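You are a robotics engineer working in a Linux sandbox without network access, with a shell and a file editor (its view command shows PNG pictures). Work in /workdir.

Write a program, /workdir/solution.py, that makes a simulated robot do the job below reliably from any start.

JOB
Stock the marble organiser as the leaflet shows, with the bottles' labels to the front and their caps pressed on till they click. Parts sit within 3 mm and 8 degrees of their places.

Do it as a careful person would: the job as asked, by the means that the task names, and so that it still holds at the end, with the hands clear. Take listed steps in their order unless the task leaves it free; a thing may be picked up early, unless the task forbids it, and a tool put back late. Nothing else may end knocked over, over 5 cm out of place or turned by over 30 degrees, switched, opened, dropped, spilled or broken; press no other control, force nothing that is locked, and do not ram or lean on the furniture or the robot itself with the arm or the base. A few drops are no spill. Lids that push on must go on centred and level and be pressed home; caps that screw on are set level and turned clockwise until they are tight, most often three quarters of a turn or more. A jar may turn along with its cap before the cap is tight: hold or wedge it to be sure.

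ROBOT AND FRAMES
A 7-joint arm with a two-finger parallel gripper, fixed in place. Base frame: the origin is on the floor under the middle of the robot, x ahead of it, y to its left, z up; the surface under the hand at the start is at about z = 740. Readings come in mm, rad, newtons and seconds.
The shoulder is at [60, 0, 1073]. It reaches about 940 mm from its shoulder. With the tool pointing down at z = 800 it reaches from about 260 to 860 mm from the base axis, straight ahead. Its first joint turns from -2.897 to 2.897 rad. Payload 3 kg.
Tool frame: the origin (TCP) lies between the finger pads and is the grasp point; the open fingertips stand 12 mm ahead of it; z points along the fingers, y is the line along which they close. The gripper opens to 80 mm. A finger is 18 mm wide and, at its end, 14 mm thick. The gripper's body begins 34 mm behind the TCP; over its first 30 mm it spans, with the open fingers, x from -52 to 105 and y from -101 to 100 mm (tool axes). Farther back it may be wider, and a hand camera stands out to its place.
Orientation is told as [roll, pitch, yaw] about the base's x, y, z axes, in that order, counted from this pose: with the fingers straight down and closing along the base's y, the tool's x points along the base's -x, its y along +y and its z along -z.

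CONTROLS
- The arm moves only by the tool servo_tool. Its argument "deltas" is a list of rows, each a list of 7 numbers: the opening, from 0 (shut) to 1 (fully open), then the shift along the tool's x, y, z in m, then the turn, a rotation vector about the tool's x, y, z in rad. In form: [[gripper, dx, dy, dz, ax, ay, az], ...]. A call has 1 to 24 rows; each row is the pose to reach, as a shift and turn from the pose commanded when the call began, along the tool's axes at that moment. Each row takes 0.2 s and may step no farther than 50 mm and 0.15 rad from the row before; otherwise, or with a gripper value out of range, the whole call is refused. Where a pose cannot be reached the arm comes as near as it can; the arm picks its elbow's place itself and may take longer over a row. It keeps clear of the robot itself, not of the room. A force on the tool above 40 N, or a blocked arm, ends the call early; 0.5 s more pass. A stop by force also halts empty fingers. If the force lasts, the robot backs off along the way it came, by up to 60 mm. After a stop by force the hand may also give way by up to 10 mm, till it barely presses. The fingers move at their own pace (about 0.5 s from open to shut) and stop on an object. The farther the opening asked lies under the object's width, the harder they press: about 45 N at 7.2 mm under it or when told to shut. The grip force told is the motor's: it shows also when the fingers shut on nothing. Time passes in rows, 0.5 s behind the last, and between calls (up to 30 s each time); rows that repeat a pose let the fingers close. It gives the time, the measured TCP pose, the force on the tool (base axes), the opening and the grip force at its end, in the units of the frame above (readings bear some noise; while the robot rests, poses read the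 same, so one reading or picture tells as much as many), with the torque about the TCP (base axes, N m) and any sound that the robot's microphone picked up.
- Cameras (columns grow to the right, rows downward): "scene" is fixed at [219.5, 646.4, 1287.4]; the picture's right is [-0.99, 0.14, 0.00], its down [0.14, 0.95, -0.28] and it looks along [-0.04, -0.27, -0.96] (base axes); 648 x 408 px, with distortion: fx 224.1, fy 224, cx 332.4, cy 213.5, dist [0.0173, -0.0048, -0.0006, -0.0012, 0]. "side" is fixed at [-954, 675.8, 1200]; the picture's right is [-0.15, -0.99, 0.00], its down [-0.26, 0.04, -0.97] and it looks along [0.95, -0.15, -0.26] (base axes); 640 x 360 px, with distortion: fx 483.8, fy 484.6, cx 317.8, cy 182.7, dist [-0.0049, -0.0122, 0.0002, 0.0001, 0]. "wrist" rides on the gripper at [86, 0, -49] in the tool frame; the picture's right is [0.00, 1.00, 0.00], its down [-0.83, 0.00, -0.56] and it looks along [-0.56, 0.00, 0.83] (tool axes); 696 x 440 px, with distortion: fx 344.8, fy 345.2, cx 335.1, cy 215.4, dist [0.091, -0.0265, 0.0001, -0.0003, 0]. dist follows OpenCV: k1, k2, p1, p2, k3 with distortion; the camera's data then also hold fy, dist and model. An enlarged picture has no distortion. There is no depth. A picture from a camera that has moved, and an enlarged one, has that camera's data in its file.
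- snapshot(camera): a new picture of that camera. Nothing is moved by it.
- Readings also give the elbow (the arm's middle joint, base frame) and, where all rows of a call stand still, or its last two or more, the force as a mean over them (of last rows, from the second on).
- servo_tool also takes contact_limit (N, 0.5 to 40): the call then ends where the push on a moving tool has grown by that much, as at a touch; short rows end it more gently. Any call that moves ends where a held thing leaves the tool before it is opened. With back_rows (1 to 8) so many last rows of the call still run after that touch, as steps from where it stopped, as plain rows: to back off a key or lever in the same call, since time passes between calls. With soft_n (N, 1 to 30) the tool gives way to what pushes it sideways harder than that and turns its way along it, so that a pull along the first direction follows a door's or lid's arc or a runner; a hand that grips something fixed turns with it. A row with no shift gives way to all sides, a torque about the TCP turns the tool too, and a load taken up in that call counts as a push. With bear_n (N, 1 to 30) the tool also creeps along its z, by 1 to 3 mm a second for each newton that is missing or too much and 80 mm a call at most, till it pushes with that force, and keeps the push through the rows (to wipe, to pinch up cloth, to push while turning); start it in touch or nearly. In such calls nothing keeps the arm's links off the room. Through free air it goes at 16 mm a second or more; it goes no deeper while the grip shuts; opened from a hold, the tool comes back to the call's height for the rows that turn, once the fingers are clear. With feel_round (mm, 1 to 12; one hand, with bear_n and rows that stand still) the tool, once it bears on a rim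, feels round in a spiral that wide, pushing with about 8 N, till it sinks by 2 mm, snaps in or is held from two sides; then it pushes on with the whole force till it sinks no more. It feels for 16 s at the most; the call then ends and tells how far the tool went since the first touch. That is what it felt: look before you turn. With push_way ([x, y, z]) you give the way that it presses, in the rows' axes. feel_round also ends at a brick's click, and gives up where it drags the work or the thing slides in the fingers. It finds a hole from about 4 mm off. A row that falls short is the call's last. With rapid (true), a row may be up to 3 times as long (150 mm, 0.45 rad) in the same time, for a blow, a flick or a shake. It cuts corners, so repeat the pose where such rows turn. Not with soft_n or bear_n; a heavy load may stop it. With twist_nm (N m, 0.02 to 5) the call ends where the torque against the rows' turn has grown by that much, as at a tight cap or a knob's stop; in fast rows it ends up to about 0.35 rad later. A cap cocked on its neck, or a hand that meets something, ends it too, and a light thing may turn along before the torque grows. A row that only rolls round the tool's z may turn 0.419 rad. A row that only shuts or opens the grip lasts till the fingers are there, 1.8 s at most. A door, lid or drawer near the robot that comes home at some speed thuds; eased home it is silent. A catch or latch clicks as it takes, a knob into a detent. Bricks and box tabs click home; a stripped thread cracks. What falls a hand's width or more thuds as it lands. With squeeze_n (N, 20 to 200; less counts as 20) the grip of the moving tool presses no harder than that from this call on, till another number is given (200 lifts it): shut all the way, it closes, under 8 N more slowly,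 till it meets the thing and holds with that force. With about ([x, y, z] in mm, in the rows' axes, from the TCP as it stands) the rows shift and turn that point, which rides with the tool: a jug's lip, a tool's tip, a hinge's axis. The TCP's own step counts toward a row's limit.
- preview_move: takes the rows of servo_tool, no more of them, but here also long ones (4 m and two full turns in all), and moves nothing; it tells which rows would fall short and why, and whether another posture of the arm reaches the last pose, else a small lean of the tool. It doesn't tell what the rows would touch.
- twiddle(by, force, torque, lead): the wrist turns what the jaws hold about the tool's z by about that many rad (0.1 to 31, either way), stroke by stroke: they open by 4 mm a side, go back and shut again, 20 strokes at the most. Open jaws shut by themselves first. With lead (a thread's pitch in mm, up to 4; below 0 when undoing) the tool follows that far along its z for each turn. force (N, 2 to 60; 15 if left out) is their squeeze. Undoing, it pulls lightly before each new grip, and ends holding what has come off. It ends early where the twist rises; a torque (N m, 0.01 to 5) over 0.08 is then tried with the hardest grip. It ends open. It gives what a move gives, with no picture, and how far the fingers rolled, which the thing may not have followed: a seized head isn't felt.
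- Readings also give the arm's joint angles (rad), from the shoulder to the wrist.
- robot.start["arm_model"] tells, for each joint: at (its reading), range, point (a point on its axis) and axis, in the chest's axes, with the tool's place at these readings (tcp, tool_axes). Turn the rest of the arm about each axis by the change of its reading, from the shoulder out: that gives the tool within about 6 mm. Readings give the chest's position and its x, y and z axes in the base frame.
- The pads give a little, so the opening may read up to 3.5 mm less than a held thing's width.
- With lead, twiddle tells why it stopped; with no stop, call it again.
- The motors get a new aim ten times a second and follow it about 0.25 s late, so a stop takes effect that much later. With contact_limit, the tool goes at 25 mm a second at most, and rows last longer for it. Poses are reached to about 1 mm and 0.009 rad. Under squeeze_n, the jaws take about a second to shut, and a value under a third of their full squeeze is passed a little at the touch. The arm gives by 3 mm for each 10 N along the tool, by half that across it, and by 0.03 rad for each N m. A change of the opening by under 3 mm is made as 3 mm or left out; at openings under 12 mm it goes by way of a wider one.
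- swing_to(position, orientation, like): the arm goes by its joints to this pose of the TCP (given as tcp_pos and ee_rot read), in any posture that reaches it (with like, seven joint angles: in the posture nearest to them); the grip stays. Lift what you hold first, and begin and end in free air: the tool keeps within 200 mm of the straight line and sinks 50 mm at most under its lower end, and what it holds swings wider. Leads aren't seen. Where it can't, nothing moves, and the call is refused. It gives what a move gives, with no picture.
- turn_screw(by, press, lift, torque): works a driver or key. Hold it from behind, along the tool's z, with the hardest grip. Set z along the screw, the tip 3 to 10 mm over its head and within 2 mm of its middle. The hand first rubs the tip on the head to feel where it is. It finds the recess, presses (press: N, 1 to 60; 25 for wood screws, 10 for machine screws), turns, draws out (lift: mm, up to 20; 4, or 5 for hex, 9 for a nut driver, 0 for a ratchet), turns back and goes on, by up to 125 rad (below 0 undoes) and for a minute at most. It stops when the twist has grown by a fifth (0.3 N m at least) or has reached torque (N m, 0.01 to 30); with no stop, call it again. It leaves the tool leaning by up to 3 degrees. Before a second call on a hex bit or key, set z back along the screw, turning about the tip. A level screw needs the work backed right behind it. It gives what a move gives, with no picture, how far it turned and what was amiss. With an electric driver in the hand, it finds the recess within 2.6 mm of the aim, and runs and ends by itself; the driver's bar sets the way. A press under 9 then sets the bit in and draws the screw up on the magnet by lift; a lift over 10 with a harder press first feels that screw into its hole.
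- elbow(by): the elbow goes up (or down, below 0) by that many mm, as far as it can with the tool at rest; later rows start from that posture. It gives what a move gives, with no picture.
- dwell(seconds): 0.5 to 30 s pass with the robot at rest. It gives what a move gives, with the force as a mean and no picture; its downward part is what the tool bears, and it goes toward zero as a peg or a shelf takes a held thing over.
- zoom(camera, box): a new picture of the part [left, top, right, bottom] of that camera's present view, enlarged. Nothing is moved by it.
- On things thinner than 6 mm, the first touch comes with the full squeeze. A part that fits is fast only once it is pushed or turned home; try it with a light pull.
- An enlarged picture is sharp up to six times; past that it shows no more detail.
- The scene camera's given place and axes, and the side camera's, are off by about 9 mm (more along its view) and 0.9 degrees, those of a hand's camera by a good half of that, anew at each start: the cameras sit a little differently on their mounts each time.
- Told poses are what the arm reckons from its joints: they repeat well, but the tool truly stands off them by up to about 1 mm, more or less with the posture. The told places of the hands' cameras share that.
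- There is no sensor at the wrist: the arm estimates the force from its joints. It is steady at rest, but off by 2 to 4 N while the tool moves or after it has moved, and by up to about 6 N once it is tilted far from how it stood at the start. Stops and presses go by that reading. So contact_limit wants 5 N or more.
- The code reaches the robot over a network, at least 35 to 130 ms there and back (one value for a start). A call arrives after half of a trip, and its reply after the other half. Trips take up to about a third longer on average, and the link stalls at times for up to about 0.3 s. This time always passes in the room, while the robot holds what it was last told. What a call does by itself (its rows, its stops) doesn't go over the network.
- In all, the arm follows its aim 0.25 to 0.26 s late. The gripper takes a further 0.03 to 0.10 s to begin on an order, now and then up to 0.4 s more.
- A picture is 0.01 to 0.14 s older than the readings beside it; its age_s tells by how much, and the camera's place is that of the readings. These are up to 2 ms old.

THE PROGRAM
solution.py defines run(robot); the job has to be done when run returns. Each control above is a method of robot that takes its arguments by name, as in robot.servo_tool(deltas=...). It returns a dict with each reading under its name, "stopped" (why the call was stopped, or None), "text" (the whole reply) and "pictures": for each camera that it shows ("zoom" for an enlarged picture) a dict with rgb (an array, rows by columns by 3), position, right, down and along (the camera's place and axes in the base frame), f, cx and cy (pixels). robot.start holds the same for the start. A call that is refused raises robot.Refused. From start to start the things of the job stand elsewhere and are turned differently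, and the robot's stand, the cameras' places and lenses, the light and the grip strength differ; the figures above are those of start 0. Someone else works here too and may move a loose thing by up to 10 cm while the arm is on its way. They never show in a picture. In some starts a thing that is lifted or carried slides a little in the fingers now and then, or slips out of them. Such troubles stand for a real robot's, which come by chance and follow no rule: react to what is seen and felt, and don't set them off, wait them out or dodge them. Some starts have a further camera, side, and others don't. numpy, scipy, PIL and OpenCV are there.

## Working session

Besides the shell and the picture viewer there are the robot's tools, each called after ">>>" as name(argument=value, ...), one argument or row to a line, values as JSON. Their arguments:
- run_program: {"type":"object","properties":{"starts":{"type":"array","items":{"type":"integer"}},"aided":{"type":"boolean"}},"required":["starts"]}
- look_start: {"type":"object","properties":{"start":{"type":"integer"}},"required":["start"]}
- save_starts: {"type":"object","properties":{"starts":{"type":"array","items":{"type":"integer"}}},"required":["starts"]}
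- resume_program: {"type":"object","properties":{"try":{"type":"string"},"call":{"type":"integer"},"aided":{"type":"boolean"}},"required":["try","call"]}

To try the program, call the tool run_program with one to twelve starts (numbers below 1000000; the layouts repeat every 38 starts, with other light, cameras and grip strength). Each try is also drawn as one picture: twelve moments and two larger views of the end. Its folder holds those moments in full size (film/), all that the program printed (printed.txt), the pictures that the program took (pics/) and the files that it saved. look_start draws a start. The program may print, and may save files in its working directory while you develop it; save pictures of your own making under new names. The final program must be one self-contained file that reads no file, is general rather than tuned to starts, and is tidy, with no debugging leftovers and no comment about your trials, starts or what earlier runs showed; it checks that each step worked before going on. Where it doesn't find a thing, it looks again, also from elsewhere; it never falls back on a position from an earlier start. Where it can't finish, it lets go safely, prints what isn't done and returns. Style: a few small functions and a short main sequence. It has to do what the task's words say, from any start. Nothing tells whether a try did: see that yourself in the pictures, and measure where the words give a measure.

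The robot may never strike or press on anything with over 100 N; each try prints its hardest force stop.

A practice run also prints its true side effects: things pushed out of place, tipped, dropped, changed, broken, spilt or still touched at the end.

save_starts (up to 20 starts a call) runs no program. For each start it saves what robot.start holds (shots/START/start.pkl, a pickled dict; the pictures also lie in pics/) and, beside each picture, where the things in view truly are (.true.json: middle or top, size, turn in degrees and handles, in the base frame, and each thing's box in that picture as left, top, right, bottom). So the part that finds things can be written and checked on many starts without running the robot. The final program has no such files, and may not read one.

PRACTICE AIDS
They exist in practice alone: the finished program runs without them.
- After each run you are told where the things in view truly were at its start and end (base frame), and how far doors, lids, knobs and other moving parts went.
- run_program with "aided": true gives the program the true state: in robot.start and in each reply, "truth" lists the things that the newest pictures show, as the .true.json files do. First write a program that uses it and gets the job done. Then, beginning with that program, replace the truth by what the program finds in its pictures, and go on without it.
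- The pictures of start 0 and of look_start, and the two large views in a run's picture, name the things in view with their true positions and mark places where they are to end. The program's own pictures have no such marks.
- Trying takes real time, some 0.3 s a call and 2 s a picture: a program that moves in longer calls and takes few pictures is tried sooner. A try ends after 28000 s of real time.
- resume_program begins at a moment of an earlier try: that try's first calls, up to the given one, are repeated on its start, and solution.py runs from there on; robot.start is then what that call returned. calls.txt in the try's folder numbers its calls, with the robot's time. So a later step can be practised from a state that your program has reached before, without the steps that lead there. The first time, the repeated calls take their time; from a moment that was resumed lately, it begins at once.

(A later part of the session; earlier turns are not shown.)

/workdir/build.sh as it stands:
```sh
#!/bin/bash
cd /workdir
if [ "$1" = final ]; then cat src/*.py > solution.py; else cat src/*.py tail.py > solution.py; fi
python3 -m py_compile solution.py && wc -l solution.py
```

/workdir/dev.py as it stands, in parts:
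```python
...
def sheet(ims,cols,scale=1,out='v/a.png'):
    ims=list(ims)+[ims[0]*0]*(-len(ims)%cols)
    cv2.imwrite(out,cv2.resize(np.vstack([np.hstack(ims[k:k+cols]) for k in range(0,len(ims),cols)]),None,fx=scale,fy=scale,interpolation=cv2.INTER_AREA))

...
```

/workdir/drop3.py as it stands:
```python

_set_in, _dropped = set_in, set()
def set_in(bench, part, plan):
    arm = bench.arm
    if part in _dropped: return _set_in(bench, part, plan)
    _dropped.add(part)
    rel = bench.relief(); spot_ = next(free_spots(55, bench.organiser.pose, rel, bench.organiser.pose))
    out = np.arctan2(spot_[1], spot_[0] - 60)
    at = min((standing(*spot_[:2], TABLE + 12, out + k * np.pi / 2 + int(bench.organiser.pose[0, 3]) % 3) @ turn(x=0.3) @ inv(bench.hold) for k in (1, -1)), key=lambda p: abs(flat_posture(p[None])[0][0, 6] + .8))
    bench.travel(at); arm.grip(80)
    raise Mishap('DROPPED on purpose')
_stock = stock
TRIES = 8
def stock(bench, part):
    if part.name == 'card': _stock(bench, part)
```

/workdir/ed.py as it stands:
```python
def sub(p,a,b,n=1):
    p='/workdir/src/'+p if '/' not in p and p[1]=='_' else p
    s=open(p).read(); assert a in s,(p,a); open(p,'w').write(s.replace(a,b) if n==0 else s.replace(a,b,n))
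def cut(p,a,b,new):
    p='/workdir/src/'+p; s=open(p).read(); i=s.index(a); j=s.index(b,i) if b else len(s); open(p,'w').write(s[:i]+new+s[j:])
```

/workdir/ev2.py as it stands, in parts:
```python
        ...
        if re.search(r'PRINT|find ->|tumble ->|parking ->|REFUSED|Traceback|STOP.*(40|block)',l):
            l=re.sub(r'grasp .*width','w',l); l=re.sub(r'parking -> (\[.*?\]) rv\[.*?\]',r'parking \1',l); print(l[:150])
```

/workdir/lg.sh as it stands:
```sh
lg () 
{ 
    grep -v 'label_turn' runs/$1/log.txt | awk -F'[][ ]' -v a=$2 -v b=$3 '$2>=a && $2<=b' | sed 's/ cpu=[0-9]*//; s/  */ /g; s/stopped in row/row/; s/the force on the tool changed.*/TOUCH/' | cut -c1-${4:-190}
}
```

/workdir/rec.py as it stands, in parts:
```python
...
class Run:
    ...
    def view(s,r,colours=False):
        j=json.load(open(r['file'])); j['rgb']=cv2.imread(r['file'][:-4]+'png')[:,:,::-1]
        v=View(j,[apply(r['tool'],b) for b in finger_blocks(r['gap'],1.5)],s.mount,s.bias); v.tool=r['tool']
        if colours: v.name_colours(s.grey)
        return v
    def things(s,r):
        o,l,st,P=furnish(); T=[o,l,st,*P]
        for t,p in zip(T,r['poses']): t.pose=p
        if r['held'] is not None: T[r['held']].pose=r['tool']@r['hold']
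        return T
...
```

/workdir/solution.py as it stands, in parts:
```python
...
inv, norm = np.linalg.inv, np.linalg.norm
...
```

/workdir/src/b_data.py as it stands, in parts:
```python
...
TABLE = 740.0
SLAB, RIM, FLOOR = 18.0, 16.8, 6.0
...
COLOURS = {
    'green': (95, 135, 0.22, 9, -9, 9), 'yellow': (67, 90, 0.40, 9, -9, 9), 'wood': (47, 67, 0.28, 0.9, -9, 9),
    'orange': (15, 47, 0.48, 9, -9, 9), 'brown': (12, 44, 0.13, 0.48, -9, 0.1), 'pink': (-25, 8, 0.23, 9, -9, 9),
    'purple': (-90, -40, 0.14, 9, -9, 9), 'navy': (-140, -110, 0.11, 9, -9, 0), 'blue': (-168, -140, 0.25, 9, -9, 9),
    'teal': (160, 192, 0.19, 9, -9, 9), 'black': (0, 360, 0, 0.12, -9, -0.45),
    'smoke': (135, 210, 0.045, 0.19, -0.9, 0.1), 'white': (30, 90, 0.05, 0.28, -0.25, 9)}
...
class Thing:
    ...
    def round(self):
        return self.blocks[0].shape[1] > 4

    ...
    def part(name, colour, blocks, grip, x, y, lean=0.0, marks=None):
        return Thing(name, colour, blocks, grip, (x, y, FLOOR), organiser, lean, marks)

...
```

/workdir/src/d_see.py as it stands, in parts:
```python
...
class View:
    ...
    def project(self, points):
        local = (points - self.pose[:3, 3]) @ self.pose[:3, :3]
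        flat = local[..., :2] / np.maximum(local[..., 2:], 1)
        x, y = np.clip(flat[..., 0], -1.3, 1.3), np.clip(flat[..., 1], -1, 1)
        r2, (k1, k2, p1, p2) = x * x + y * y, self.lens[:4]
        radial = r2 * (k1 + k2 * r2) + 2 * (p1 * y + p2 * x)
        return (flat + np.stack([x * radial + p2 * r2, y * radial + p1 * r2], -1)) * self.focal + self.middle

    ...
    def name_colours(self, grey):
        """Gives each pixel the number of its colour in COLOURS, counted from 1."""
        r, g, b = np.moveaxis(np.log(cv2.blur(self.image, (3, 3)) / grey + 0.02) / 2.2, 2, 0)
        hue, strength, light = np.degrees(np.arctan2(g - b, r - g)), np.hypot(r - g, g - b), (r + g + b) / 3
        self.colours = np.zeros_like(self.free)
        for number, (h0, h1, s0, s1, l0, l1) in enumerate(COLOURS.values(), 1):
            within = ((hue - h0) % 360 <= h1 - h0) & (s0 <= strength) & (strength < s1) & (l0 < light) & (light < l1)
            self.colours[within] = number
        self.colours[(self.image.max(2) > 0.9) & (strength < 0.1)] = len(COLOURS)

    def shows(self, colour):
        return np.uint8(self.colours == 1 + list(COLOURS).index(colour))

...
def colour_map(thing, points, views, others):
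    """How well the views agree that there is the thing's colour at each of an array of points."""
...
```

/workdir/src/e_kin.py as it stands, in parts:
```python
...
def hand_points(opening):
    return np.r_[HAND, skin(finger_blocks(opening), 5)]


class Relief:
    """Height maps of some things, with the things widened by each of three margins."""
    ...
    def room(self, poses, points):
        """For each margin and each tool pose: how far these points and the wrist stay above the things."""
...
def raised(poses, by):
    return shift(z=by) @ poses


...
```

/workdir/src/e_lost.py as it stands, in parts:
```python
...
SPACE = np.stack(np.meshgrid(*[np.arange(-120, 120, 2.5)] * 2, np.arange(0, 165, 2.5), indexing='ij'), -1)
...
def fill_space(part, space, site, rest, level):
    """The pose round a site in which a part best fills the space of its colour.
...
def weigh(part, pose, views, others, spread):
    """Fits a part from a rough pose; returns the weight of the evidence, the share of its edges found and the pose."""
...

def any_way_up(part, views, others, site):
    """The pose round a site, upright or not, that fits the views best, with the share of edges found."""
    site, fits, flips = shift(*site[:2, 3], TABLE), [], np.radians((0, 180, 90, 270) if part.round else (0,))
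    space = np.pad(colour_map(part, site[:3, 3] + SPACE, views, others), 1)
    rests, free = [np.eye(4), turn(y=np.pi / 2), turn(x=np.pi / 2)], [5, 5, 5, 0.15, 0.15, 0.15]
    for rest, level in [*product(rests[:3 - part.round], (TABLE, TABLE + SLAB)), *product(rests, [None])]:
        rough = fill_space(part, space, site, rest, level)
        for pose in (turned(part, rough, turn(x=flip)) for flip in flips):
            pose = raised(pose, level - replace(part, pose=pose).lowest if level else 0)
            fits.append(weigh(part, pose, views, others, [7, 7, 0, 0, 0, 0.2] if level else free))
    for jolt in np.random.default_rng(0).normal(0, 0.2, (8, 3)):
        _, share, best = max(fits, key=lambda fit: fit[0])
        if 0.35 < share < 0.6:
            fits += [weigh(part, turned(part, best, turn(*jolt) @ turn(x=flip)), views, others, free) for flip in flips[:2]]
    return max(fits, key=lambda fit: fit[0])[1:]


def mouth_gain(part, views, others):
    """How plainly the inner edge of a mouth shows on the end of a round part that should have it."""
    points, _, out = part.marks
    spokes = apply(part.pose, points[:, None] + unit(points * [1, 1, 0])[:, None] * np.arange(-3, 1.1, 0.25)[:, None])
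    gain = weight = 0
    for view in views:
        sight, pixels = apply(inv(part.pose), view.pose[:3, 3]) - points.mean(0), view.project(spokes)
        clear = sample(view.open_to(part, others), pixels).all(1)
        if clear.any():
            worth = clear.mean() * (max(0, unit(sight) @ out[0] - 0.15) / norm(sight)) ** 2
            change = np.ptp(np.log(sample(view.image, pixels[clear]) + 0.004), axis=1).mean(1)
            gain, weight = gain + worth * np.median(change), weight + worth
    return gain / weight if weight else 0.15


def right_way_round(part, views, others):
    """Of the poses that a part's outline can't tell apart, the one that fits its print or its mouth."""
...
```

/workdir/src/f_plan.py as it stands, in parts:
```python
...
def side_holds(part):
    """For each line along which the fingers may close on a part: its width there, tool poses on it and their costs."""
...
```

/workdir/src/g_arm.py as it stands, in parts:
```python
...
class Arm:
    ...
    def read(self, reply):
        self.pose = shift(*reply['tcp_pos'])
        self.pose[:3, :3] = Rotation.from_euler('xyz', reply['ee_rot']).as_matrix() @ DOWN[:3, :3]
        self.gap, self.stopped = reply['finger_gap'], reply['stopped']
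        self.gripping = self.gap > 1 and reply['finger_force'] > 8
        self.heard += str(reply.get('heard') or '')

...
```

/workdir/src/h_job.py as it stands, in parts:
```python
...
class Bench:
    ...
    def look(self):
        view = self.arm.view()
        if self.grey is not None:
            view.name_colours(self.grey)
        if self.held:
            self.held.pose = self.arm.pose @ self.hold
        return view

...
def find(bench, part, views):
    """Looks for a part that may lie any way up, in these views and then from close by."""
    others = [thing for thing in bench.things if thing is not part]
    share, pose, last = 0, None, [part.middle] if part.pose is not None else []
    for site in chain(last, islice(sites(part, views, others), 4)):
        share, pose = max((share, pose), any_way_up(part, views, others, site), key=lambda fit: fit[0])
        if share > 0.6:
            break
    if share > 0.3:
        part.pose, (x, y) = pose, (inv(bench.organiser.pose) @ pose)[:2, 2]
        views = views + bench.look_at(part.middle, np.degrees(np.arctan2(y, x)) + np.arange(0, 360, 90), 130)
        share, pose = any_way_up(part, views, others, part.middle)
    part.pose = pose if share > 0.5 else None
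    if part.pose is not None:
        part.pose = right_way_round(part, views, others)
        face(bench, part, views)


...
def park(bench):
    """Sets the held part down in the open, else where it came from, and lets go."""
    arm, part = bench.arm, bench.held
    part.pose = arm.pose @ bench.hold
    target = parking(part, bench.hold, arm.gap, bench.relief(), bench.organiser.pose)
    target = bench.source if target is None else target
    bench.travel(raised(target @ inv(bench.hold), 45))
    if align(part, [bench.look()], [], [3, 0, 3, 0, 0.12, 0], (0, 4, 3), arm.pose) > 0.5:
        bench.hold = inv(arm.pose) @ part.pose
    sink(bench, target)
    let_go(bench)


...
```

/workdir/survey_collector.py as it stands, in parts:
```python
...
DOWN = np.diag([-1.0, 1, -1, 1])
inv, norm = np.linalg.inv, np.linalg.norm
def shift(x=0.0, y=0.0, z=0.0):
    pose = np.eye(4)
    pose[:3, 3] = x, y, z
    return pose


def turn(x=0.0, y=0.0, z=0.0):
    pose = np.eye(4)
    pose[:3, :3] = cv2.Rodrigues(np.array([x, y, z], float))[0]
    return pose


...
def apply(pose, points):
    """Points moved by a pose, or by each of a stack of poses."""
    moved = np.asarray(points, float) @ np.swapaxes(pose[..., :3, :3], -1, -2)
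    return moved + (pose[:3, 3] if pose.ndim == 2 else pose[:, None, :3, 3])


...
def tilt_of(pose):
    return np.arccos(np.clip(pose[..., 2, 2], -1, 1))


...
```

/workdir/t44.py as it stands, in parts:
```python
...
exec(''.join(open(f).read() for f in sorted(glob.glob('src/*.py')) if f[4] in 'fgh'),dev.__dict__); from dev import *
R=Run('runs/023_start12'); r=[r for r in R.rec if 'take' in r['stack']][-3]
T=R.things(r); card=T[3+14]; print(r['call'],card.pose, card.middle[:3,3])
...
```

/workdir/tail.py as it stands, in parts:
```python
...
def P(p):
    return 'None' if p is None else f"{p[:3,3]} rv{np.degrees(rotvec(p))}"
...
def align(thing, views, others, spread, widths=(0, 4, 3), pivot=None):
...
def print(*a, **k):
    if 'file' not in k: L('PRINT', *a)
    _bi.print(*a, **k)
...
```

```bash
cd /workdir && for s in 12 14 34 5 9; do echo == $s; grep -E "PRINT|find ->|tumble ->|parking ->|TRUE in hand|strays ->|sink ->" runs/025_start$s/log.txt | sed 's/ t=[0-9]* cpu=[0-9]*//; s/  */ /g; s/grasp .*width/w/' | cut -c1-140; done | grep -v 'Not done'
```

```text
== 12
[46] PRINT card: DROPPED on purpose
[64] find -> card mid [418.2 661.9 741.1] tilt 90 low -1 TRUE off [ 0.2 -0.1 0.1] tilt 90
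[64] tumble -> tool tilt 0 w 64 open 80
[71] parking -> [427.8 622.2 741.5] rv[ 42.7 -91.6 -101.7] tilt 84 tool tilt 6
[73] TRUE in hand welcome card off [ 1.2 -0. -0.7] tilt 84 yaw -130.0 exp [427.3 622.7 786.4] rv[ 42.1 -91.7 -102. ]
[76] sink -> -0.501361402083603
[95] find -> card mid [407.3 640. 741.3] tilt 90 low -0 TRUE off [0.3 0. 0.3] tilt 90
[95] tumble -> tool tilt 0 w 56 open 72
[98] PRINT card: things have moved
[116] find -> card mid [363.7 685.7 741.2] tilt 90 low -0 TRUE off [-0.3 -0.3 0.2] tilt 90
[116] tumble -> tool tilt 0 w 56 open 72
[123] parking -> [ 756.7 -140.9 744.8] rv[ -6.5 -124.2 -124.2] tilt 90 tool tilt 6
[128] TRUE in hand welcome card off [ 0.9 -0.3 -0.7] tilt 90 yaw 180.0 exp [ 756.8 -140.8 790.2] rv[ -6.4 -124.2 -124.2]
[131] sink -> -0.7866441225583003
[150] find -> card mid [ 755.9 -113.4 741.2] tilt 90 low -1 TRUE off [-0.1 0.6 0.2] tilt 90
[150] tumble -> tool tilt 1 w 56 open 72
[157] parking -> [ 756.7 -140.9 743.2] rv[-90. -2.4 -2.4] tilt 90 tool tilt 3
[159] TRUE in hand welcome card off [ 1.1 -0.2 0.2] tilt 90 yaw -180.0 exp [ 756.1 -141. 788.3] rv[-90.1 -2.4 -2.4]
[162] sink -> -1.1775216982015309
[181] find -> card mid [ 756.1 -113.2 741.3] tilt 90 low -1 TRUE off [ 0.1 -0.2 0.3] tilt 90
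[181] tumble -> tool tilt 1 w 56 open 72
[188] parking -> [ 756.7 -140.9 744.8] rv[ -6.5 -124.2 -124.2] tilt 90 tool tilt 6
[190] TRUE in hand welcome card off [ 1.8 0.1 -0.3] tilt 90 yaw -180.0 exp [ 756.8 -141.3 789.6] rv[ -6.1 -124.2 -124.2]
[193] sink -> -0.663095604788964
[212] find -> card mid [ 757.6 -113. 741.3] tilt 90 low -0 TRUE off [0.6 0. 0.3] tilt 90
[212] tumble -> tool tilt 0 w 56 open 72
[219] parking -> [ 756.7 -140.9 744.8] rv[ -6.5 -124.2 -124.2] tilt 90 tool tilt 6
[221] TRUE in hand welcome card off [ 0.3 -0.4 0.3] tilt 91 yaw 180.0 exp [ 756.4 -140.7 790.4] rv[ -6.6 -124.4 -123.8]
[224] sink -> -0.35691472402788804
[243] find -> card LOST
[275] find -> card mid [ 756.1 -113.3 741.3] tilt 90 low -0 TRUE off [0.1 0.7 0.3] tilt 90
[275] tumble -> tool tilt 0 w 56 open 72
[282] parking -> [ 747.1 -139.2 743.2] rv[-89.5 13.4 -18. ] tilt 90 tool tilt 3
[284] TRUE in hand welcome card off [ 0.5 -0.4 -0.3] tilt 90 yaw 160.0 exp [ 747.2 -139.3 788.7] rv[-89.6 12.9 -17.9]
[287] sink -> -0.6375093904138112
[297] PRINT calls 297 sim 613.8 cpu 115
== 14
[45] PRINT card: DROPPED on purpose
[63] find -> card mid [ 69.9 -596.5 741.3] tilt 90 low -0 TRUE off [-0.1 0.5 0.3] tilt 90
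[63] tumble -> tool tilt 6 w 64 open 80
[70] parking -> [569. 28.1 741.5] rv[-81. -37.8 39.8] tilt 87 tool tilt 9
[75] TRUE in hand welcome card off [ 0.3 -0.4 -0.5] tilt 87 yaw -130.0 exp [569. 28.1 787.1] rv[-81. -37.9 39.7]
[78] sink -> -2.007404714031395
[97] find -> card mid [544.1 49.5 741.2] tilt 90 low -0 TRUE off [0.1 0.5 0.2] tilt 90
[97] tumble -> tool tilt 30 w 64 open 80
[104] parking -> [547.7 45.9 740. ] rv[ -0. -0. -90.] tilt 0 tool tilt 60
[109] TRUE in hand welcome card off [-0.3 -0. 0.7] tilt 0 yaw -90.0 exp [547.4 46.1 785.5] rv[ -0. 0.1 -90.1]
[112] sink -> -2.4766446874018584
[131] find -> card mid [522.9 45.6 741.3] tilt 90 low -0 TRUE off [-0.1 -0.4 0.3] tilt 90
[131] tumble -> tool tilt 0 w 56 open 72
[138] parking -> [523.6 32. 744.8] rv[58. 89.3 94.8] tilt 90 tool tilt 6
[141] TRUE in hand welcome card off [ 0.1 -0.7 0.1] tilt 90 yaw 120.0 exp [523.9 31.8 790.1] rv[58.1 89.1 94.7]
[144] sink -> 0.04974456018953788
[163] find -> card LOST
[195] find -> card mid [548. 45.3 741.2] tilt 90 low -0 TRUE off [-0. 0.3 0.2] tilt 90
[195] tumble -> tool tilt 48 w 64 open 80
[202] parking -> [526.5 45.9 740. ] rv[ 0. 0. 150.] tilt 0 tool tilt 42
[207] TRUE in hand welcome card off [0.6 0.2 1.1] tilt 0 yaw 150.0 exp [527. 45.6 785.1] rv[ -0.1 0.2 150. ]
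[210] sink -> 0.49199126670225724
[230] find -> card mid [541.1 70.9 741.2] tilt 90 low -0 TRUE off [ 0.1 -0.1 0.2] tilt 90
[230] tumble -> tool tilt 48 w 64 open 80
[237] parking -> [526.5 45.9 740. ] rv[ 0. 0. 150.] tilt 0 tool tilt 42
[242] TRUE in hand welcome card off [0.7 1. 0.2] tilt 0 yaw 150.0 exp [527. 45.7 784.5] rv[ 0.1 0.2 150. ]
[245] sink -> 0.36580238523549724
[265] find -> card LOST
[297] find -> card LOST
[297] PRINT card: it is not to be seen
[322] PRINT card: there is no room to grip it
[329] PRINT calls 329 sim 772.7 cpu 163
== 34
[44] PRINT card: stopped on the way (stopped in row 12: the held thing left the tool; the commanded pose is now the measured one)
[63] find -> card mid [709.2 156.3 768. ] tilt 1 low 0 TRUE off [ 0.2 0.3 -0. ] tilt 1
[70] PRINT card: stopped while lifting (stopped in row 5: the held thing left the tool; the commanded pose is now the measured one)
[89] find -> card mid [709.3 155.6 767.9] tilt 0 low -0 TRUE off [ 0.3 -0.4 -0.1] tilt 0
[99] TRUE in hand welcome card off [0.3 0.3 0.2] tilt 0 yaw -90.0 exp [533.8 -97.3 791.1] rv[ 0.1 -0.1 -89.7]
[102] sink -> 11.01246239495947
[105] TRUE in hand welcome card off [ 1. -0.4 0.1] tilt 0 yaw -90.0 exp [534.4 -98. 791. ] rv[ -0. -0. -90.1]
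[108] sink -> 0.2096509071999435
[121] PRINT calls 121 sim 235.3 cpu 42
== 5
[47] PRINT card: DROPPED on purpose
[65] find -> card LOST
[97] find -> card LOST
[97] PRINT card: it is not to be seen
[130] find -> card LOST
[130] PRINT card: it is not to be seen
[163] find -> card LOST
[163] PRINT card: it is not to be seen
[170] PRINT calls 170 sim 462.9 cpu 139
== 9
[47] PRINT card: DROPPED on purpose
[65] find -> card mid [ 693.7 -134.2 741.3] tilt 90 low -1 TRUE off [-0.3 -0.2 0.3] tilt 90
[65] tumble -> tool tilt 0 w 56 open 72
[72] parking -> [697.2 -87. 743.2] rv[88.5 18. 13.3] tilt 90 tool tilt 3
[74] TRUE in hand welcome card off [ 1. 0.3 -0.1] tilt 90 yaw 20.0 exp [697.5 -87.4 787.9] rv[88.5 17.7 13.4]
[77] sink -> -1.0443052302864544
[96] find -> card mid [ 706. -113.1 741.2] tilt 90 low -1 TRUE off [-1. -0.1 0.2] tilt 90
[96] tumble -> tool tilt 30 w 64 open 80
[103] parking -> [685.5 -92. 740. ] rv[ 0. 0. 30.] tilt 0 tool tilt 60
[108] TRUE in hand welcome card off [-0.5 -0.4 -0.9] tilt 0 yaw 31.0 exp [685.2 -92.2 784.8] rv[-0.1 0.1 30.1]
[111] sink -> -0.08068356525689069
[131] find -> card mid [685. -90.7 768.1] tilt 0 low 0 TRUE off [-1. -0.7 0.1] tilt 0
[143] TRUE in hand welcome card off [ 0.8 0. -0.1] tilt 0 yaw -135.0 exp [ 201.4 -481.6 790.8] rv[ -0.2 -0.1 -135. ]
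[146] sink -> -0.15745989344236477
[159] PRINT calls 159 sim 331.6 cpu 60
```

```bash
cd /workdir && . ./lg.sh; lg 025_start14 109 115 170; lg 025_start14 207 213 170; lg 025_start9 108 114 170; grep -n -E "snapshot" runs/025_start14/calls.txt | sed -n '38,48p'; sed -n '1,3p' runs/025_start14/calls.txt
```

```text
[109 t=244] snapshot wrist
[109 t=244] TRUE in hand welcome card off [-0.3 -0. 0.7] tilt 0 yaw -90.0 exp [547.4 46.1 785.5] rv[ -0. 0.1 -90.1]
[109 t=244] align#16 card n=1 s=0.58 d=[-2.5 -0. 3.9] rv[ 0. 6.6 -0. ] -> [541. 46.1 783.3] rv[ -5.2 5.3 -90. ]
[109 t=244] SINK
[110 t=246] servo 2 [564. 46.2 812.5] [ 0. 53.3 0. ] F [4.3 2.5 1. ] gap 62.9 18.3 
[110 t=246] resid [0.59 0.26 0.16]
[111 t=247] servo 4 {'contact_limit': 7} [562.8 45.3 797.4] [ 0. 53.4 -0.1] F [2.5 1.3 3.6] gap 62.9 18.0 
[111 t=247] resid [-0.11 -0.35 0.09]
[112 t=250] servo 13 {'contact_limit': 6} [563. 45.8 779.8] [ 0.1 53.5 0.1] F [3.5 1.8 5.4] gap 62.9 18.0 
[112 t=250] resid [0.01 0.16 0.52]
[112 t=250] sink -> -2.4766446874018584
[113 t=251] servo 1 {'squeeze_n': 20} [562.9 45.8 779.7] [ 0.1 53.5 0.1] F [3.9 1.9 4.3] gap 71.0 0.0 
[114 t=253] servo 7 [563.3 45.4 839.6] [ 0.1 53.4 0.1] F [3. 2.2 3.7] gap 71.0 0.1 
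[114 t=253] SEARCH card
[115 t=254] servo 1 {'squeeze_n': 20} [563.3 45.4 839.5] [ 0.1 53.4 0.1] F [2.9 2.2 3.7] gap 80.0 0.0 
[207 t=475] snapshot wrist
[207 t=475] TRUE in hand welcome card off [0.6 0.2 1.1] tilt 0 yaw 150.0 exp [527. 45.6 785.1] rv[ -0.1 0.2 150. ]
[207 t=475] align#26 card n=1 s=0.79 d=[0.7 0. 0.5] rv[-0. -1.5 -0. ] -> [527.7 46.7 784.6] rv[ -0.7 -1.8 150. ]
[207 t=475] SINK
[208 t=476] servo 2 [519.1 33.6 824.7] [ 0.1 -40.5 59.9] F [ 1.4 3.1 -0.2] gap 62.9 18.3 
[208 t=476] resid [-0.5 -0.2 -0.01]
[209 t=477] servo 4 {'contact_limit': 7} [520.5 34.1 809.5] [ 0.1 -40.5 60. ] F [2. 0.9 2.6] gap 62.9 17.7 
[209 t=477] resid [ 0.38 0.1 -0.21]
[210 t=481] servo 13 {'contact_limit': 6} [520.1 34.2 795.2] [ 0.1 -40.5 59.9] F [3.4 3.3 2. ] gap 62.9 17.6 STOP row 13: TOUCH
[210 t=481] resid [0.01 0.19 0.01]
[210 t=481] sink -> 0.49199126670225724
[211 t=482] servo 1 {'squeeze_n': 20} [520.1 34.2 795.2] [ 0.1 -40.5 59.9] F [3.5 3.6 0.7] gap 71.0 0.0 
[212 t=484] servo 7 [519.6 34.3 854.8] [ 0.1 -40.4 59.9] F [3.5 3.3 0.2] gap 71.0 0.0 
[212 t=484] SEARCH card
[213 t=485] servo 1 {'squeeze_n': 20} [519.7 34.3 854.8] [ 0.1 -40.5 60. ] F [3.6 3.2 0.4] gap 80.0 0.1 
[108 t=241] snapshot wrist
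[108 t=241] TRUE in hand welcome card off [-0.5 -0.4 -0.9] tilt 0 yaw 31.0 exp [685.2 -92.2 784.8] rv[-0.1 0.1 30.1]
[108 t=241] align#16 card n=1 s=0.41 d=[-4.4 -0. 3.9] rv[-0. 4.6 -0. ] -> [687.3 -95.8 780.4] rv[-4.7 -1.1 30.1]
[108 t=241] SINK
[109 t=242] servo 2 [678.5 -79.9 808.5] [ 0.2 60.1 120.4] F [ 0.3 -0.4 -1.3] gap 63.0 18.2 
[109 t=242] resid [ 0.07 -0.29 0.55]
[110 t=243] servo 4 {'contact_limit': 7} [678.5 -79.6 793.4] [ 0.2 60.1 120.4] F [ 2. 0.7 -3. ] gap 63.0 18.6 
[110 t=243] resid [ 0.14 -0.28 0.45]
[111 t=247] servo 13 {'contact_limit': 6} [678.7 -79.3 777.9] [ 0.3 60. 120.4] F [ 1.3 0.6 -0.2] gap 63.0 18.5 STOP row 13: TOUCH
[111 t=247] resid [ 0.28 0.08 -0. ]
[111 t=247] sink -> -0.08068356525689069
[112 t=248] servo 1 {'squeeze_n': 20} [678.6 -79.3 777.8] [ 0.3 60. 120.4] F [ 1.5 0.4 -1.4] gap 71.0 0.0 
[113 t=250] servo 6 [678.7 -78.8 838. ] [ 0.4 60. 120.5] F [ 2. 0.5 -3.3] gap 71.0 0.0 
[113 t=250] SEARCH card
[114 t=250] servo 1 {'squeeze_n': 20} [678.4 -79.2 837.7] [ 0.3 60. 120.5] F [ 2.1 0.6 -3.7] gap 80.0 0.0 
97:97 218.8 s snapshot
100:100 227.0 s snapshot
102:102 230.4 s snapshot
109:109 244.4 s snapshot
117:117 259.5 s snapshot
119:119 266.7 s snapshot
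121:121 270.4 s snapshot
123:123 273.6 s snapshot
125:125 280.5 s snapshot
127:127 283.9 s snapshot
129:129 287.0 s snapshot
1 0.8 s servo_tool
2 0.9 s snapshot
3 5.4 s swing_to
```

```bash
cd /workdir && python3 - <<'E'
from ed import *
sub('h_job.py',"""    if align(part, [bench.look()], [], [3, 0, 3, 0, 0.12, 0], (0, 4, 3), arm.pose) > 0.5:
        bench.hold = inv(arm.pose) @ part.pose
""","")
E
sed -i "s/023_start12/025_start12/; s/\]\[-3\]/][-5]/" t44.py; python3 t44.py | tail -22 | head -14; grep -E "any_way_up|spot ->" runs/025_start5/log.txt | tail -22 | cut -c1-150 | head -14; grep -E "any_way_up" runs/025_start12/log.txt | awk -F'[][ ]' '$2>225 && $2<276' | cut -c1-150;  grep -E "any_way_up" runs/025_start14/log.txt | awk -F'[][ ]' '$2>145' | cut -c1-150
```

```text
 [  -0.01    1.      0.    741.18]
 [   0.      0.      0.      1.  ]] [ 755.97 -113.23  741.19]
stand [424.99  -9.66   7.  ]
glass [229.81 -90.76  38.5 ]
glass [346.08 -10.61  38.5 ]
card [ 514.65 -125.63    1.19]
bamboo lid [375.66  84.02  12.  ]
cork [ 342.19 -152.12    9.9 ]
64.0 2100 upright 430 in reach 415 free 0 best 17.427321202393657 99.0
64.0 2100 upright 145 in reach 145 free 0 best 17.443584025448516 99.0
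55.7 2000 upright 0 in reach 0 free 0 best 17.31009259785707 99.0
55.7 2000 upright 0 in reach 0 free 0 best 17.46717223053656 99.0
15.289535742772882 90.0 42.40799944213516 [[757.0, -113.0], [407.0, 640.0], [704.0, -60.0], [332.0, 672.0], [534.0, 555.0], [640.0, 67.0], [470.0, 598.0], [651.0, 142.0]]
[16 16 15 11 10  0 15  0] [10  6  7  2  5  0  8  0] [9 6 4 1 3 0 8 0]
[130 t=356 cpu=114]   any_way_up -> card n=16 s=0.40 mid [-36.  520.2 740. ] tilt 89 low -2
[155 t=415 cpu=117]   spot -> dental kit 517.68 [250.  693.2 740. ] rv[  0.    0.  -34.2]
[155 t=415 cpu=117]   spot -> glass 235.04 [889.8 245.6 740. ] rv[  0.   0. -45.]
[155 t=415 cpu=118]   spot -> glass 435.62 [749.8 276.2 740. ] rv[  0.   0. -45.]
[155 t=415 cpu=118]   spot -> cotton pad jar 328.31 [701.9 134.  740. ] rv[  0.   0. -45.]
[155 t=415 cpu=119]   spot -> comb 537.27 [395.2 739.9 740. ] rv[ 0.   0.  88.6]
[155 t=415 cpu=119]   spot -> bath salts jar 290.91 [664.5  -6.1 740. ] rv[  0.   0. -45.]
[155 t=415 cpu=120]   spot -> sewing kit 469.23 [666.7 382.6 740. ] rv[ 0.   0.  32.9]
[155 t=415 cpu=121]   spot -> shower cap 316.22 [522.7 134.1 740. ] rv[  0.    0.  -25.1]
[155 t=415 cpu=121]   spot -> shampoo bottle 533.44 [225.2 565.6 740. ] rv[  0.   0. -45.]
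[155 t=415 cpu=122]   spot -> conditioner bottle 571.34 [321.6 578.1 740. ] rv[  0.   0. -45.]
[155 t=415 cpu=122]   spot -> bath gel bottle 270.19 [123.8 714.5 740. ] rv[  0.   0. -45.]
[155 t=415 cpu=123]   spot -> lotion bottle 431.15 [142.1 599.5 740. ] rv[  0.   0. -45.]
[155 t=415 cpu=126]   spot -> card 0.00 None
[235 t=481 cpu=86]   any_way_up -> card n=4 s=0.96 mid [ 756.3 -113.3  741.2] tilt 90 low -1 TRUE off [0.3 0.7 0.2] tilt 90
[243 t=494 cpu=91]   any_way_up -> card n=8 s=0.47 mid [ 759.9 -117.8  742.1] tilt 92 low -0 TRUE off [ 3.9 -3.8  1.1] tilt 90
[267 t=549 cpu=107]   any_way_up -> card n=12 s=0.61 mid [ 756.7 -112.9  747.1] tilt 101 low -0 TRUE off [0.7 1.1 6.1] tilt 90
[275 t=577 cpu=112]   any_way_up -> card n=16 s=0.79 mid [ 756.1 -113.3  741.3] tilt 90 low -0 TRUE off [0.1 0.7 0.3] tilt 90
[155 t=344 cpu=57]   any_way_up -> card n=4 s=0.87 mid [548.1  45.3 741. ] tilt 90 low -1 TRUE off [ 0.1  0.3 -0. ] tilt 90
[163 t=362 cpu=63]   any_way_up -> card n=8 s=0.45 mid [546.2  39.7 742.2] tilt 92 low -0 TRUE off [-1.8 -5.3  1.2] tilt 90
[187 t=417 cpu=79]   any_way_up -> card n=12 s=0.86 mid [547.4  45.5 741.8] tilt 90 low -1 TRUE off [-0.6  0.5  0.8] tilt 90
[195 t=448 cpu=84]   any_way_up -> card n=16 s=0.80 mid [548.   45.3 741.2] tilt 90 low -0 TRUE off [-0.   0.3  0.2] tilt 90
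[222 t=502 cpu=89]   any_way_up -> card n=4 s=0.50 mid [546.5  72.9 741.9] tilt 91 low -1 TRUE off [5.5 1.9 0.9] tilt 90
[222 t=502 cpu=91]   any_way_up -> card n=4 s=0.88 mid [540.8  71.1 741.1] tilt 90 low -1 TRUE off [-0.2  0.1  0.1] tilt 90
[230 t=522 cpu=94]   any_way_up -> card n=8 s=0.84 mid [541.1  70.9 741.2] tilt 90 low -0 TRUE off [ 0.1 -0.1  0.2] tilt 90
[257 t=575 cpu=100]   any_way_up -> card n=4 s=0.52 mid [511.2  13.1 742. ] tilt 89 low -0 TRUE off [ 1.2 -5.9  1. ] tilt 90
[257 t=575 cpu=103]   any_way_up -> card n=4 s=0.52 mid [511.2  13.2 742.1] tilt 89 low -0 TRUE off [ 1.2 -5.8  1.1] tilt 90
[257 t=575 cpu=106]   any_way_up -> card n=4 s=0.52 mid [515.8  21.2 742. ] tilt 89 low -0 TRUE off [5.8 2.2 1. ] tilt 90
[257 t=575 cpu=108]   any_way_up -> card n=4 s=0.83 mid [510.2  19.1 741.1] tilt 90 low -1 TRUE off [0.2 0.1 0.1] tilt 90
[265 t=602 cpu=114]   any_way_up -> card n=8 s=0.47 mid [504.7  17.1 742.2] tilt 92 low -0 TRUE off [-5.3 -1.9  1.2] tilt 90
[289 t=655 cpu=132]   any_way_up -> card n=12 s=0.85 mid [509.7  18.9 741.6] tilt 89 low -1 TRUE off [-0.3 -0.1  0.6] tilt 90
[297 t=684 cpu=139]   any_way_up -> card n=16 s=0.50 mid [511.   13.2 743.7] tilt 92 low -0 TRUE off [ 1.  -5.8  2.7] tilt 90
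```

```bash
cd /workdir && cat > t45.py <<'E'
from rec import *
R=Run('runs/025_start5'); P=np.array([22,653,742.]); ims=[]
for r in R.rec:
    if 47<r['call']<98:
        v=R.view(r,True); c=v.project(P[None])[0].round().astype(int)
        if 40<c[0]<656 and 40<c[1]<400 and (P-v.pose[:3,3])@v.pose[:3,2]>0:
            im=np.uint8(v.image[:,:,::-1]**(1/2.2)*255); m=cv2.merge([v.shows('white')*255]*3)
            f=lambda a:cv2.resize(cv2.getRectSubPix(a,(130,130),tuple(c.astype(float))),None,fx=1.6,fy=1.6)
            ims.append(np.vstack([f(im),f(m)])); print(r['call'],(v.image[c[1]-3:c[1]+3,c[0]-3:c[0]+3].mean((0,1))/R.grey))
sheet(ims,min(7,len(ims)))
E
python3 t45.py; grep -E "any_way_up" runs/025_start5/log.txt | head -10 | cut -c1-150
```

```text
51 [2.97 2.89 2.55]
53 [3.28 3.26 2.97]
55 [3.07 3.05 2.81]
57 [3.57 3.7  3.73]
59 [3.39 3.53 3.6 ]
61 [3.06 2.97 2.6 ]
63 [2.86 2.77 2.38]
65 [3.45 3.46 3.25]
69 [3.89 3.88 3.57]
71 [4.07 4.35 4.58]
73 [3.17 3.33 3.48]
75 [4.09 4.4  4.53]
91 [4.16 4.6  4.41]
93 [3.64 3.73 3.7 ]
95 [3.34 3.25 2.87]
97 [2.88 2.76 2.41]
[57 t=135 cpu=28]   any_way_up -> card n=4 s=0.52 mid [ 15.8 651.6 741.8] tilt 91 low -0 TRUE off [-6.2 -1.4  0.8] tilt 90
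[57 t=135 cpu=31]   any_way_up -> card n=4 s=0.51 mid [164.7 377.4 767.4] tilt 26 low 1
[57 t=135 cpu=33]   any_way_up -> card n=4 s=0.46 mid [145.4 341.  741.6] tilt 90 low -0
[57 t=135 cpu=36]   any_way_up -> card n=4 s=0.45 mid [182.4 304.  741.6] tilt 90 low -0
[57 t=135 cpu=38]   any_way_up -> card n=4 s=0.46 mid [136.7 382.7 770.4] tilt 89 low 16
[65 t=164 cpu=44]   any_way_up -> card n=8 s=0.47 mid [ 16.  651.5 742.1] tilt 92 low -0 TRUE off [-6.  -1.5  1.1] tilt 90
[89 t=218 cpu=62]   any_way_up -> card n=12 s=0.75 mid [ 22.1 652.8 743.3] tilt 93 low -0 TRUE off [ 0.1 -0.2  2.3] tilt 90
[97 t=250 cpu=70]   any_way_up -> card n=16 s=0.47 mid [ 27.3 654.5 745.9] tilt 93 low -1 TRUE off [5.3 1.5 4.9] tilt 90
[122 t=309 cpu=92]   any_way_up -> card n=12 s=0.54 mid [ 49.2 436.6 743.8] tilt 83 low -2
[122 t=309 cpu=97]   any_way_up -> card n=12 s=0.48 mid [ 20.  466.  741.7] tilt 89 low -0
```

View /workdir/v/a.png

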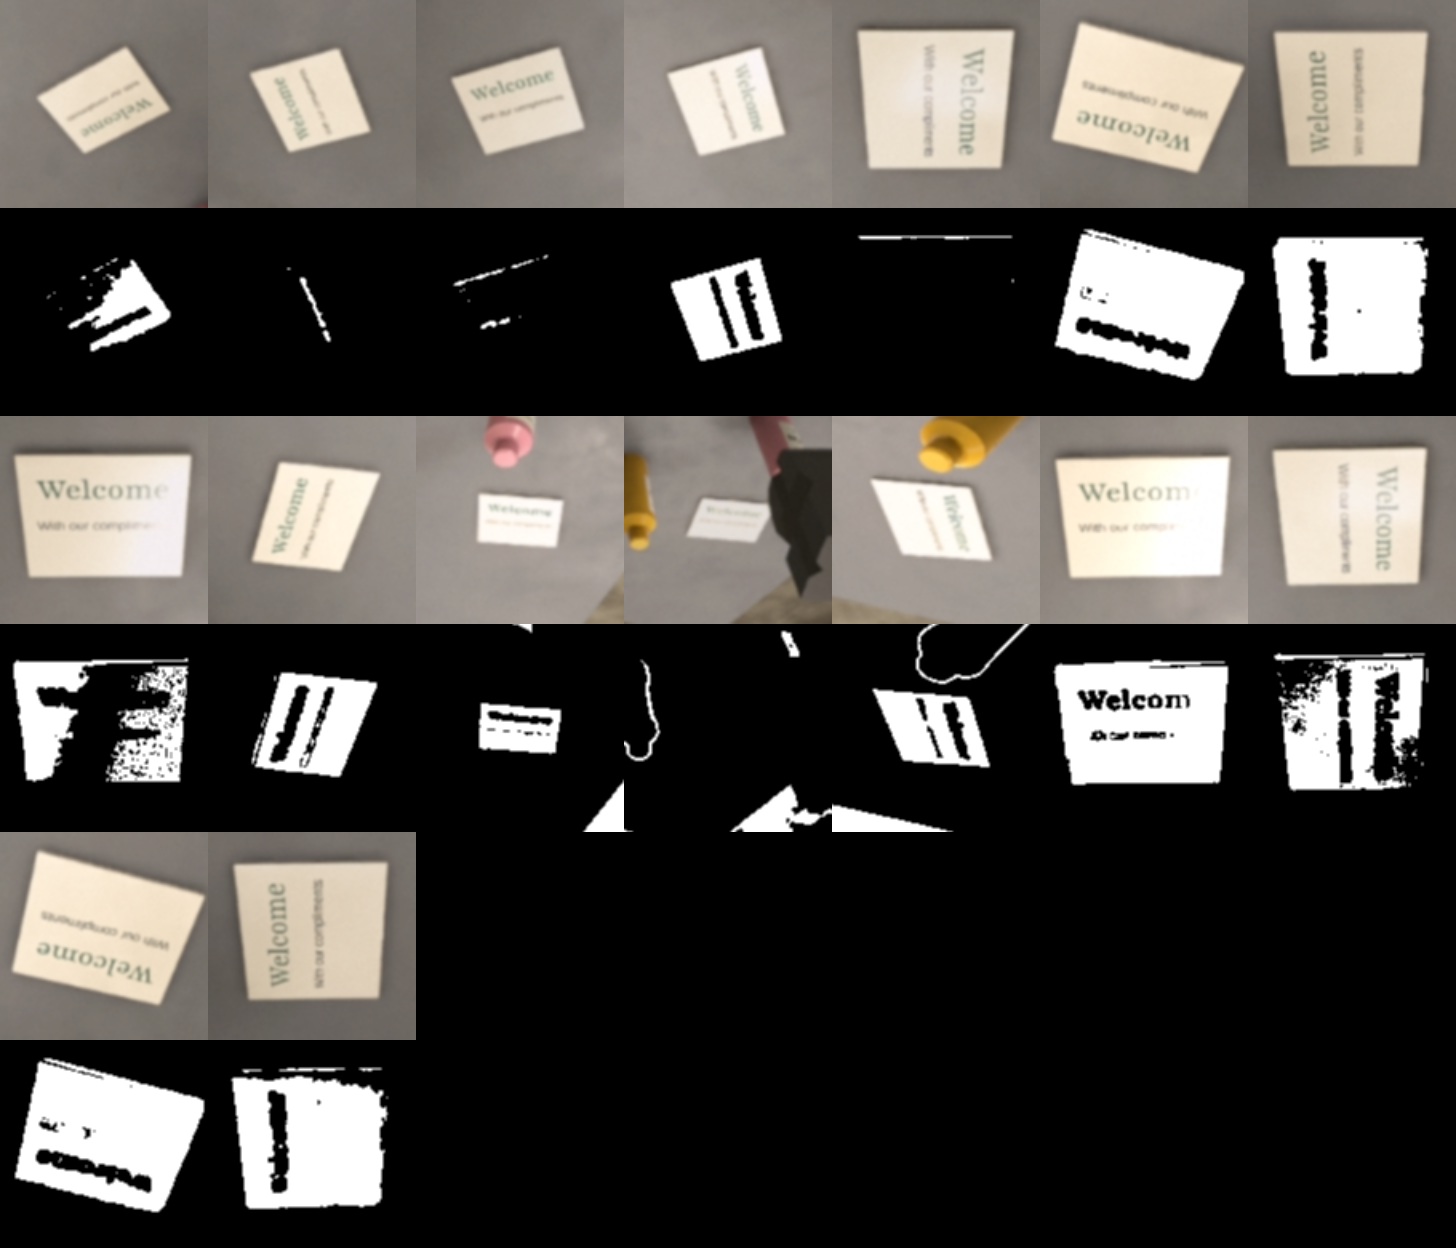

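```bash
cd /workdir && python3 - <<'E'
from ed import *
sub('d_see.py',"self.colours[(self.image.max(2) > 0.9) & (strength < 0.1)] = len(COLOURS)","self.colours[((self.image.max(2) > 0.9) | (light > 0.42)) & (strength < 0.1)] = len(COLOURS)")
cut('e_lost.py','def any_way_up','def mouth_gain','''def any_way_up(part, views, others, site):
    """The pose round a site, upright or not, that fits the views best, with the share of edges found."""
    site, free = shift(*site[:2, 3], TABLE), [5, 5, 5, 0.15, 0.15, 0.15]
    space = np.pad(colour_map(part, site[:3, 3] + SPACE, views, others), 1)
    rests = [np.eye(4), turn(y=np.pi / 2), turn(x=np.pi / 2)]
    flips = [turn(x=k * np.pi / 2) for k in (0, 2, 1, 3)] if part.round else rests[:2]
    fits = [weigh(part, part.pose, views, others, np.divide(free, 5))] if part.pose is not None else []
    for rest, level in [*product(rests[:3 - part.round], (TABLE, TABLE + SLAB)), *product(rests, [None])]:
        rough = fill_space(part, space, site, rest, level)
        for pose in (turned(part, rough, flip) for flip in flips):
            pose = raised(pose, level - replace(part, pose=pose).lowest if level else 0)
            fits.append(weigh(part, pose, views, others, [7, 7, 0, 0, 0, 0.2] if level else free))
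    for jolt in np.random.default_rng(0).normal(0, 0.2, (8, 3)):
        _, share, best = max(fits, key=lambda fit: fit[0])
        if 0.35 < share < 0.6:
            fits += [weigh(part, turned(part, best, turn(*jolt) @ flip), views, others, free) for flip in flips[:2]]
    return max(fits, key=lambda fit: fit[0])[1:]


''')
E
cat > t46.py <<'E'
from rec import *
import dev
exec(''.join(open(f).read() for f in sorted(glob.glob('src/*.py')) if f[4] in 'fgh'),dev.__dict__); from dev import *
R=Run('runs/025_start12'); r=[r for r in R.rec if 'take' in r['stack']][-5]
T=R.things(r); card=T[3+14]
around=Relief([t for t in T if t is not card])
width,grasps,costs=next(side_holds(card))
rc=rests(card,grasps,width)[1].min(1); up=rc<13; P=card.pose@grasps[up]; pts=hand_points(80)
low=apply(P,pts)[...,2].min(1)-TABLE; tl=np.degrees(tilt_of(P@DOWN))
ok=low>1.5; print('above table',ok.sum(),np.sort(low)[-12:],tl[np.argsort(low)[-12:]])
print(around.room(P[ok],pts)[0],Relief([card]).room(P[ok],pts)[0])
E
python3 t46.py
```

```text
above table 15 [1.57 1.61 1.62 1.66 1.67 1.71 1.72 1.95 2.   2.05 2.1  2.15] [29.99 29.99 29.99 29.99 29.99 29.99 29.99 23.99 23.99 23.99 23.99 23.99]
[-12.49 -12.37  -0.09 -12.44 -12.32  -0.04 -12.39 -12.27   0.01 -12.34 -12.22   0.06 -12.29 -12.17   0.11] [44.05 50.11 47.57 44.1  50.16 47.62 44.15 50.21 47.67 44.2  50.26 47.72 44.25 50.31 47.77]
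```

```bash
cd /workdir && python3 - <<'E'
from ed import *
sub('e_lost.py','def mouth_gain','''def squared(part):
    """A carton's or the card's pose without the small errors of the fit, if it rests flat on the table or the slab."""
    up = part.pose[2, :3]
    pose = turned(part, part.pose, turn(*np.cross(up.round(), up)))
    gap = min(np.array([TABLE, TABLE + SLAB]) - replace(part, pose=pose).lowest, key=abs)
    return raised(pose, gap) if not part.round and norm(up - up.round()) < 0.06 and abs(gap) < 2.5 else part.pose


def mouth_gain''')
sub('h_job.py',"""        part.pose = right_way_round(part, views, others)
""","""        part.pose = right_way_round(part, views, others)
        part.pose = squared(part)
""")
E
export OMP_NUM_THREADS=1 OPENBLAS_NUM_THREADS=1; (python3 t30.py 11 14 "[14]" > /tmp/o0 &  python3 t30.py 12 14 "[14]" > /tmp/o1; wait); cat /tmp/o0 /tmp/o1; ./build.sh && cat drop3.py >> solution.py
```

```text
L5 card t90 z0 r606: [30>60 t0] 2s
L4 card t90 z0 r566: [0>6 t90] [30>60 t0] 3s
L22 card t90 z0 r556: [30>60 t0] 1s
L30 card t180 z0 r665: [30>60 t90] [42>48 t0] 3s
L7 card t90 z0 r638: [48>42 t0] 1s
L32 card t90 z0 r434: [42>48 t0] 2s
L37 card t90 z0 r612: [54>33 t3] 2s
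L7 card t90 z0 r628: [30>60 t0] 1s
L4 card t90 z0 r596: [30>60 t0] 2s
L2 card t90 z0 r518: [30>60 t0] 2s
L26 card t90 z0 r583: [0>6 t84] [30>60 t0] 3s
L33 card t90 z0 r562: [6>9 t87] [30>60 t0] 4s
L5 card t90 z0 r606: [0>6 t90] [30>60 t0] 3s
L13 card t90 z0 r619: [0>6 t90] [48>42 t0] 4s
L23 card t180 z0 r677: [30>60 t90] [54>33 t3] 3s
L9 card t90 z0 r597: [12>6 t96] [48>42 t0] 3s
L21 card t90 z0 r566: [18>21 t90] [30>60 t0] 4s
L7 card t90 z0 r643: [0>3 t87] [0>6 t84] [30>60 t0] 5s
L34 card t90 z0 r500: [30>60 t0] 2s
L15 card t90 z0 r521: [6>3 t90] [30>60 t0] 4s
L16 card t90 z0 r597: [0>6 t84] [30>60 t0] 3s
L20 card t90 z0 r714: [30>60 t0] 1s
L35 card t90 z18 r545: [24>60 t6] 2s
L15 card t90 z0 r654: [42>48 t0] 2s
L27 card t90 z0 r382: [30>60 t0] 2s
L15 card t90 z0 r574: [36>42 t12] 2s
L30 card t90 z0 r574: [24>57 t9] 2s
L8 card t90 z0 r583: [42>48 t0] 2s
1549 solution.py
```

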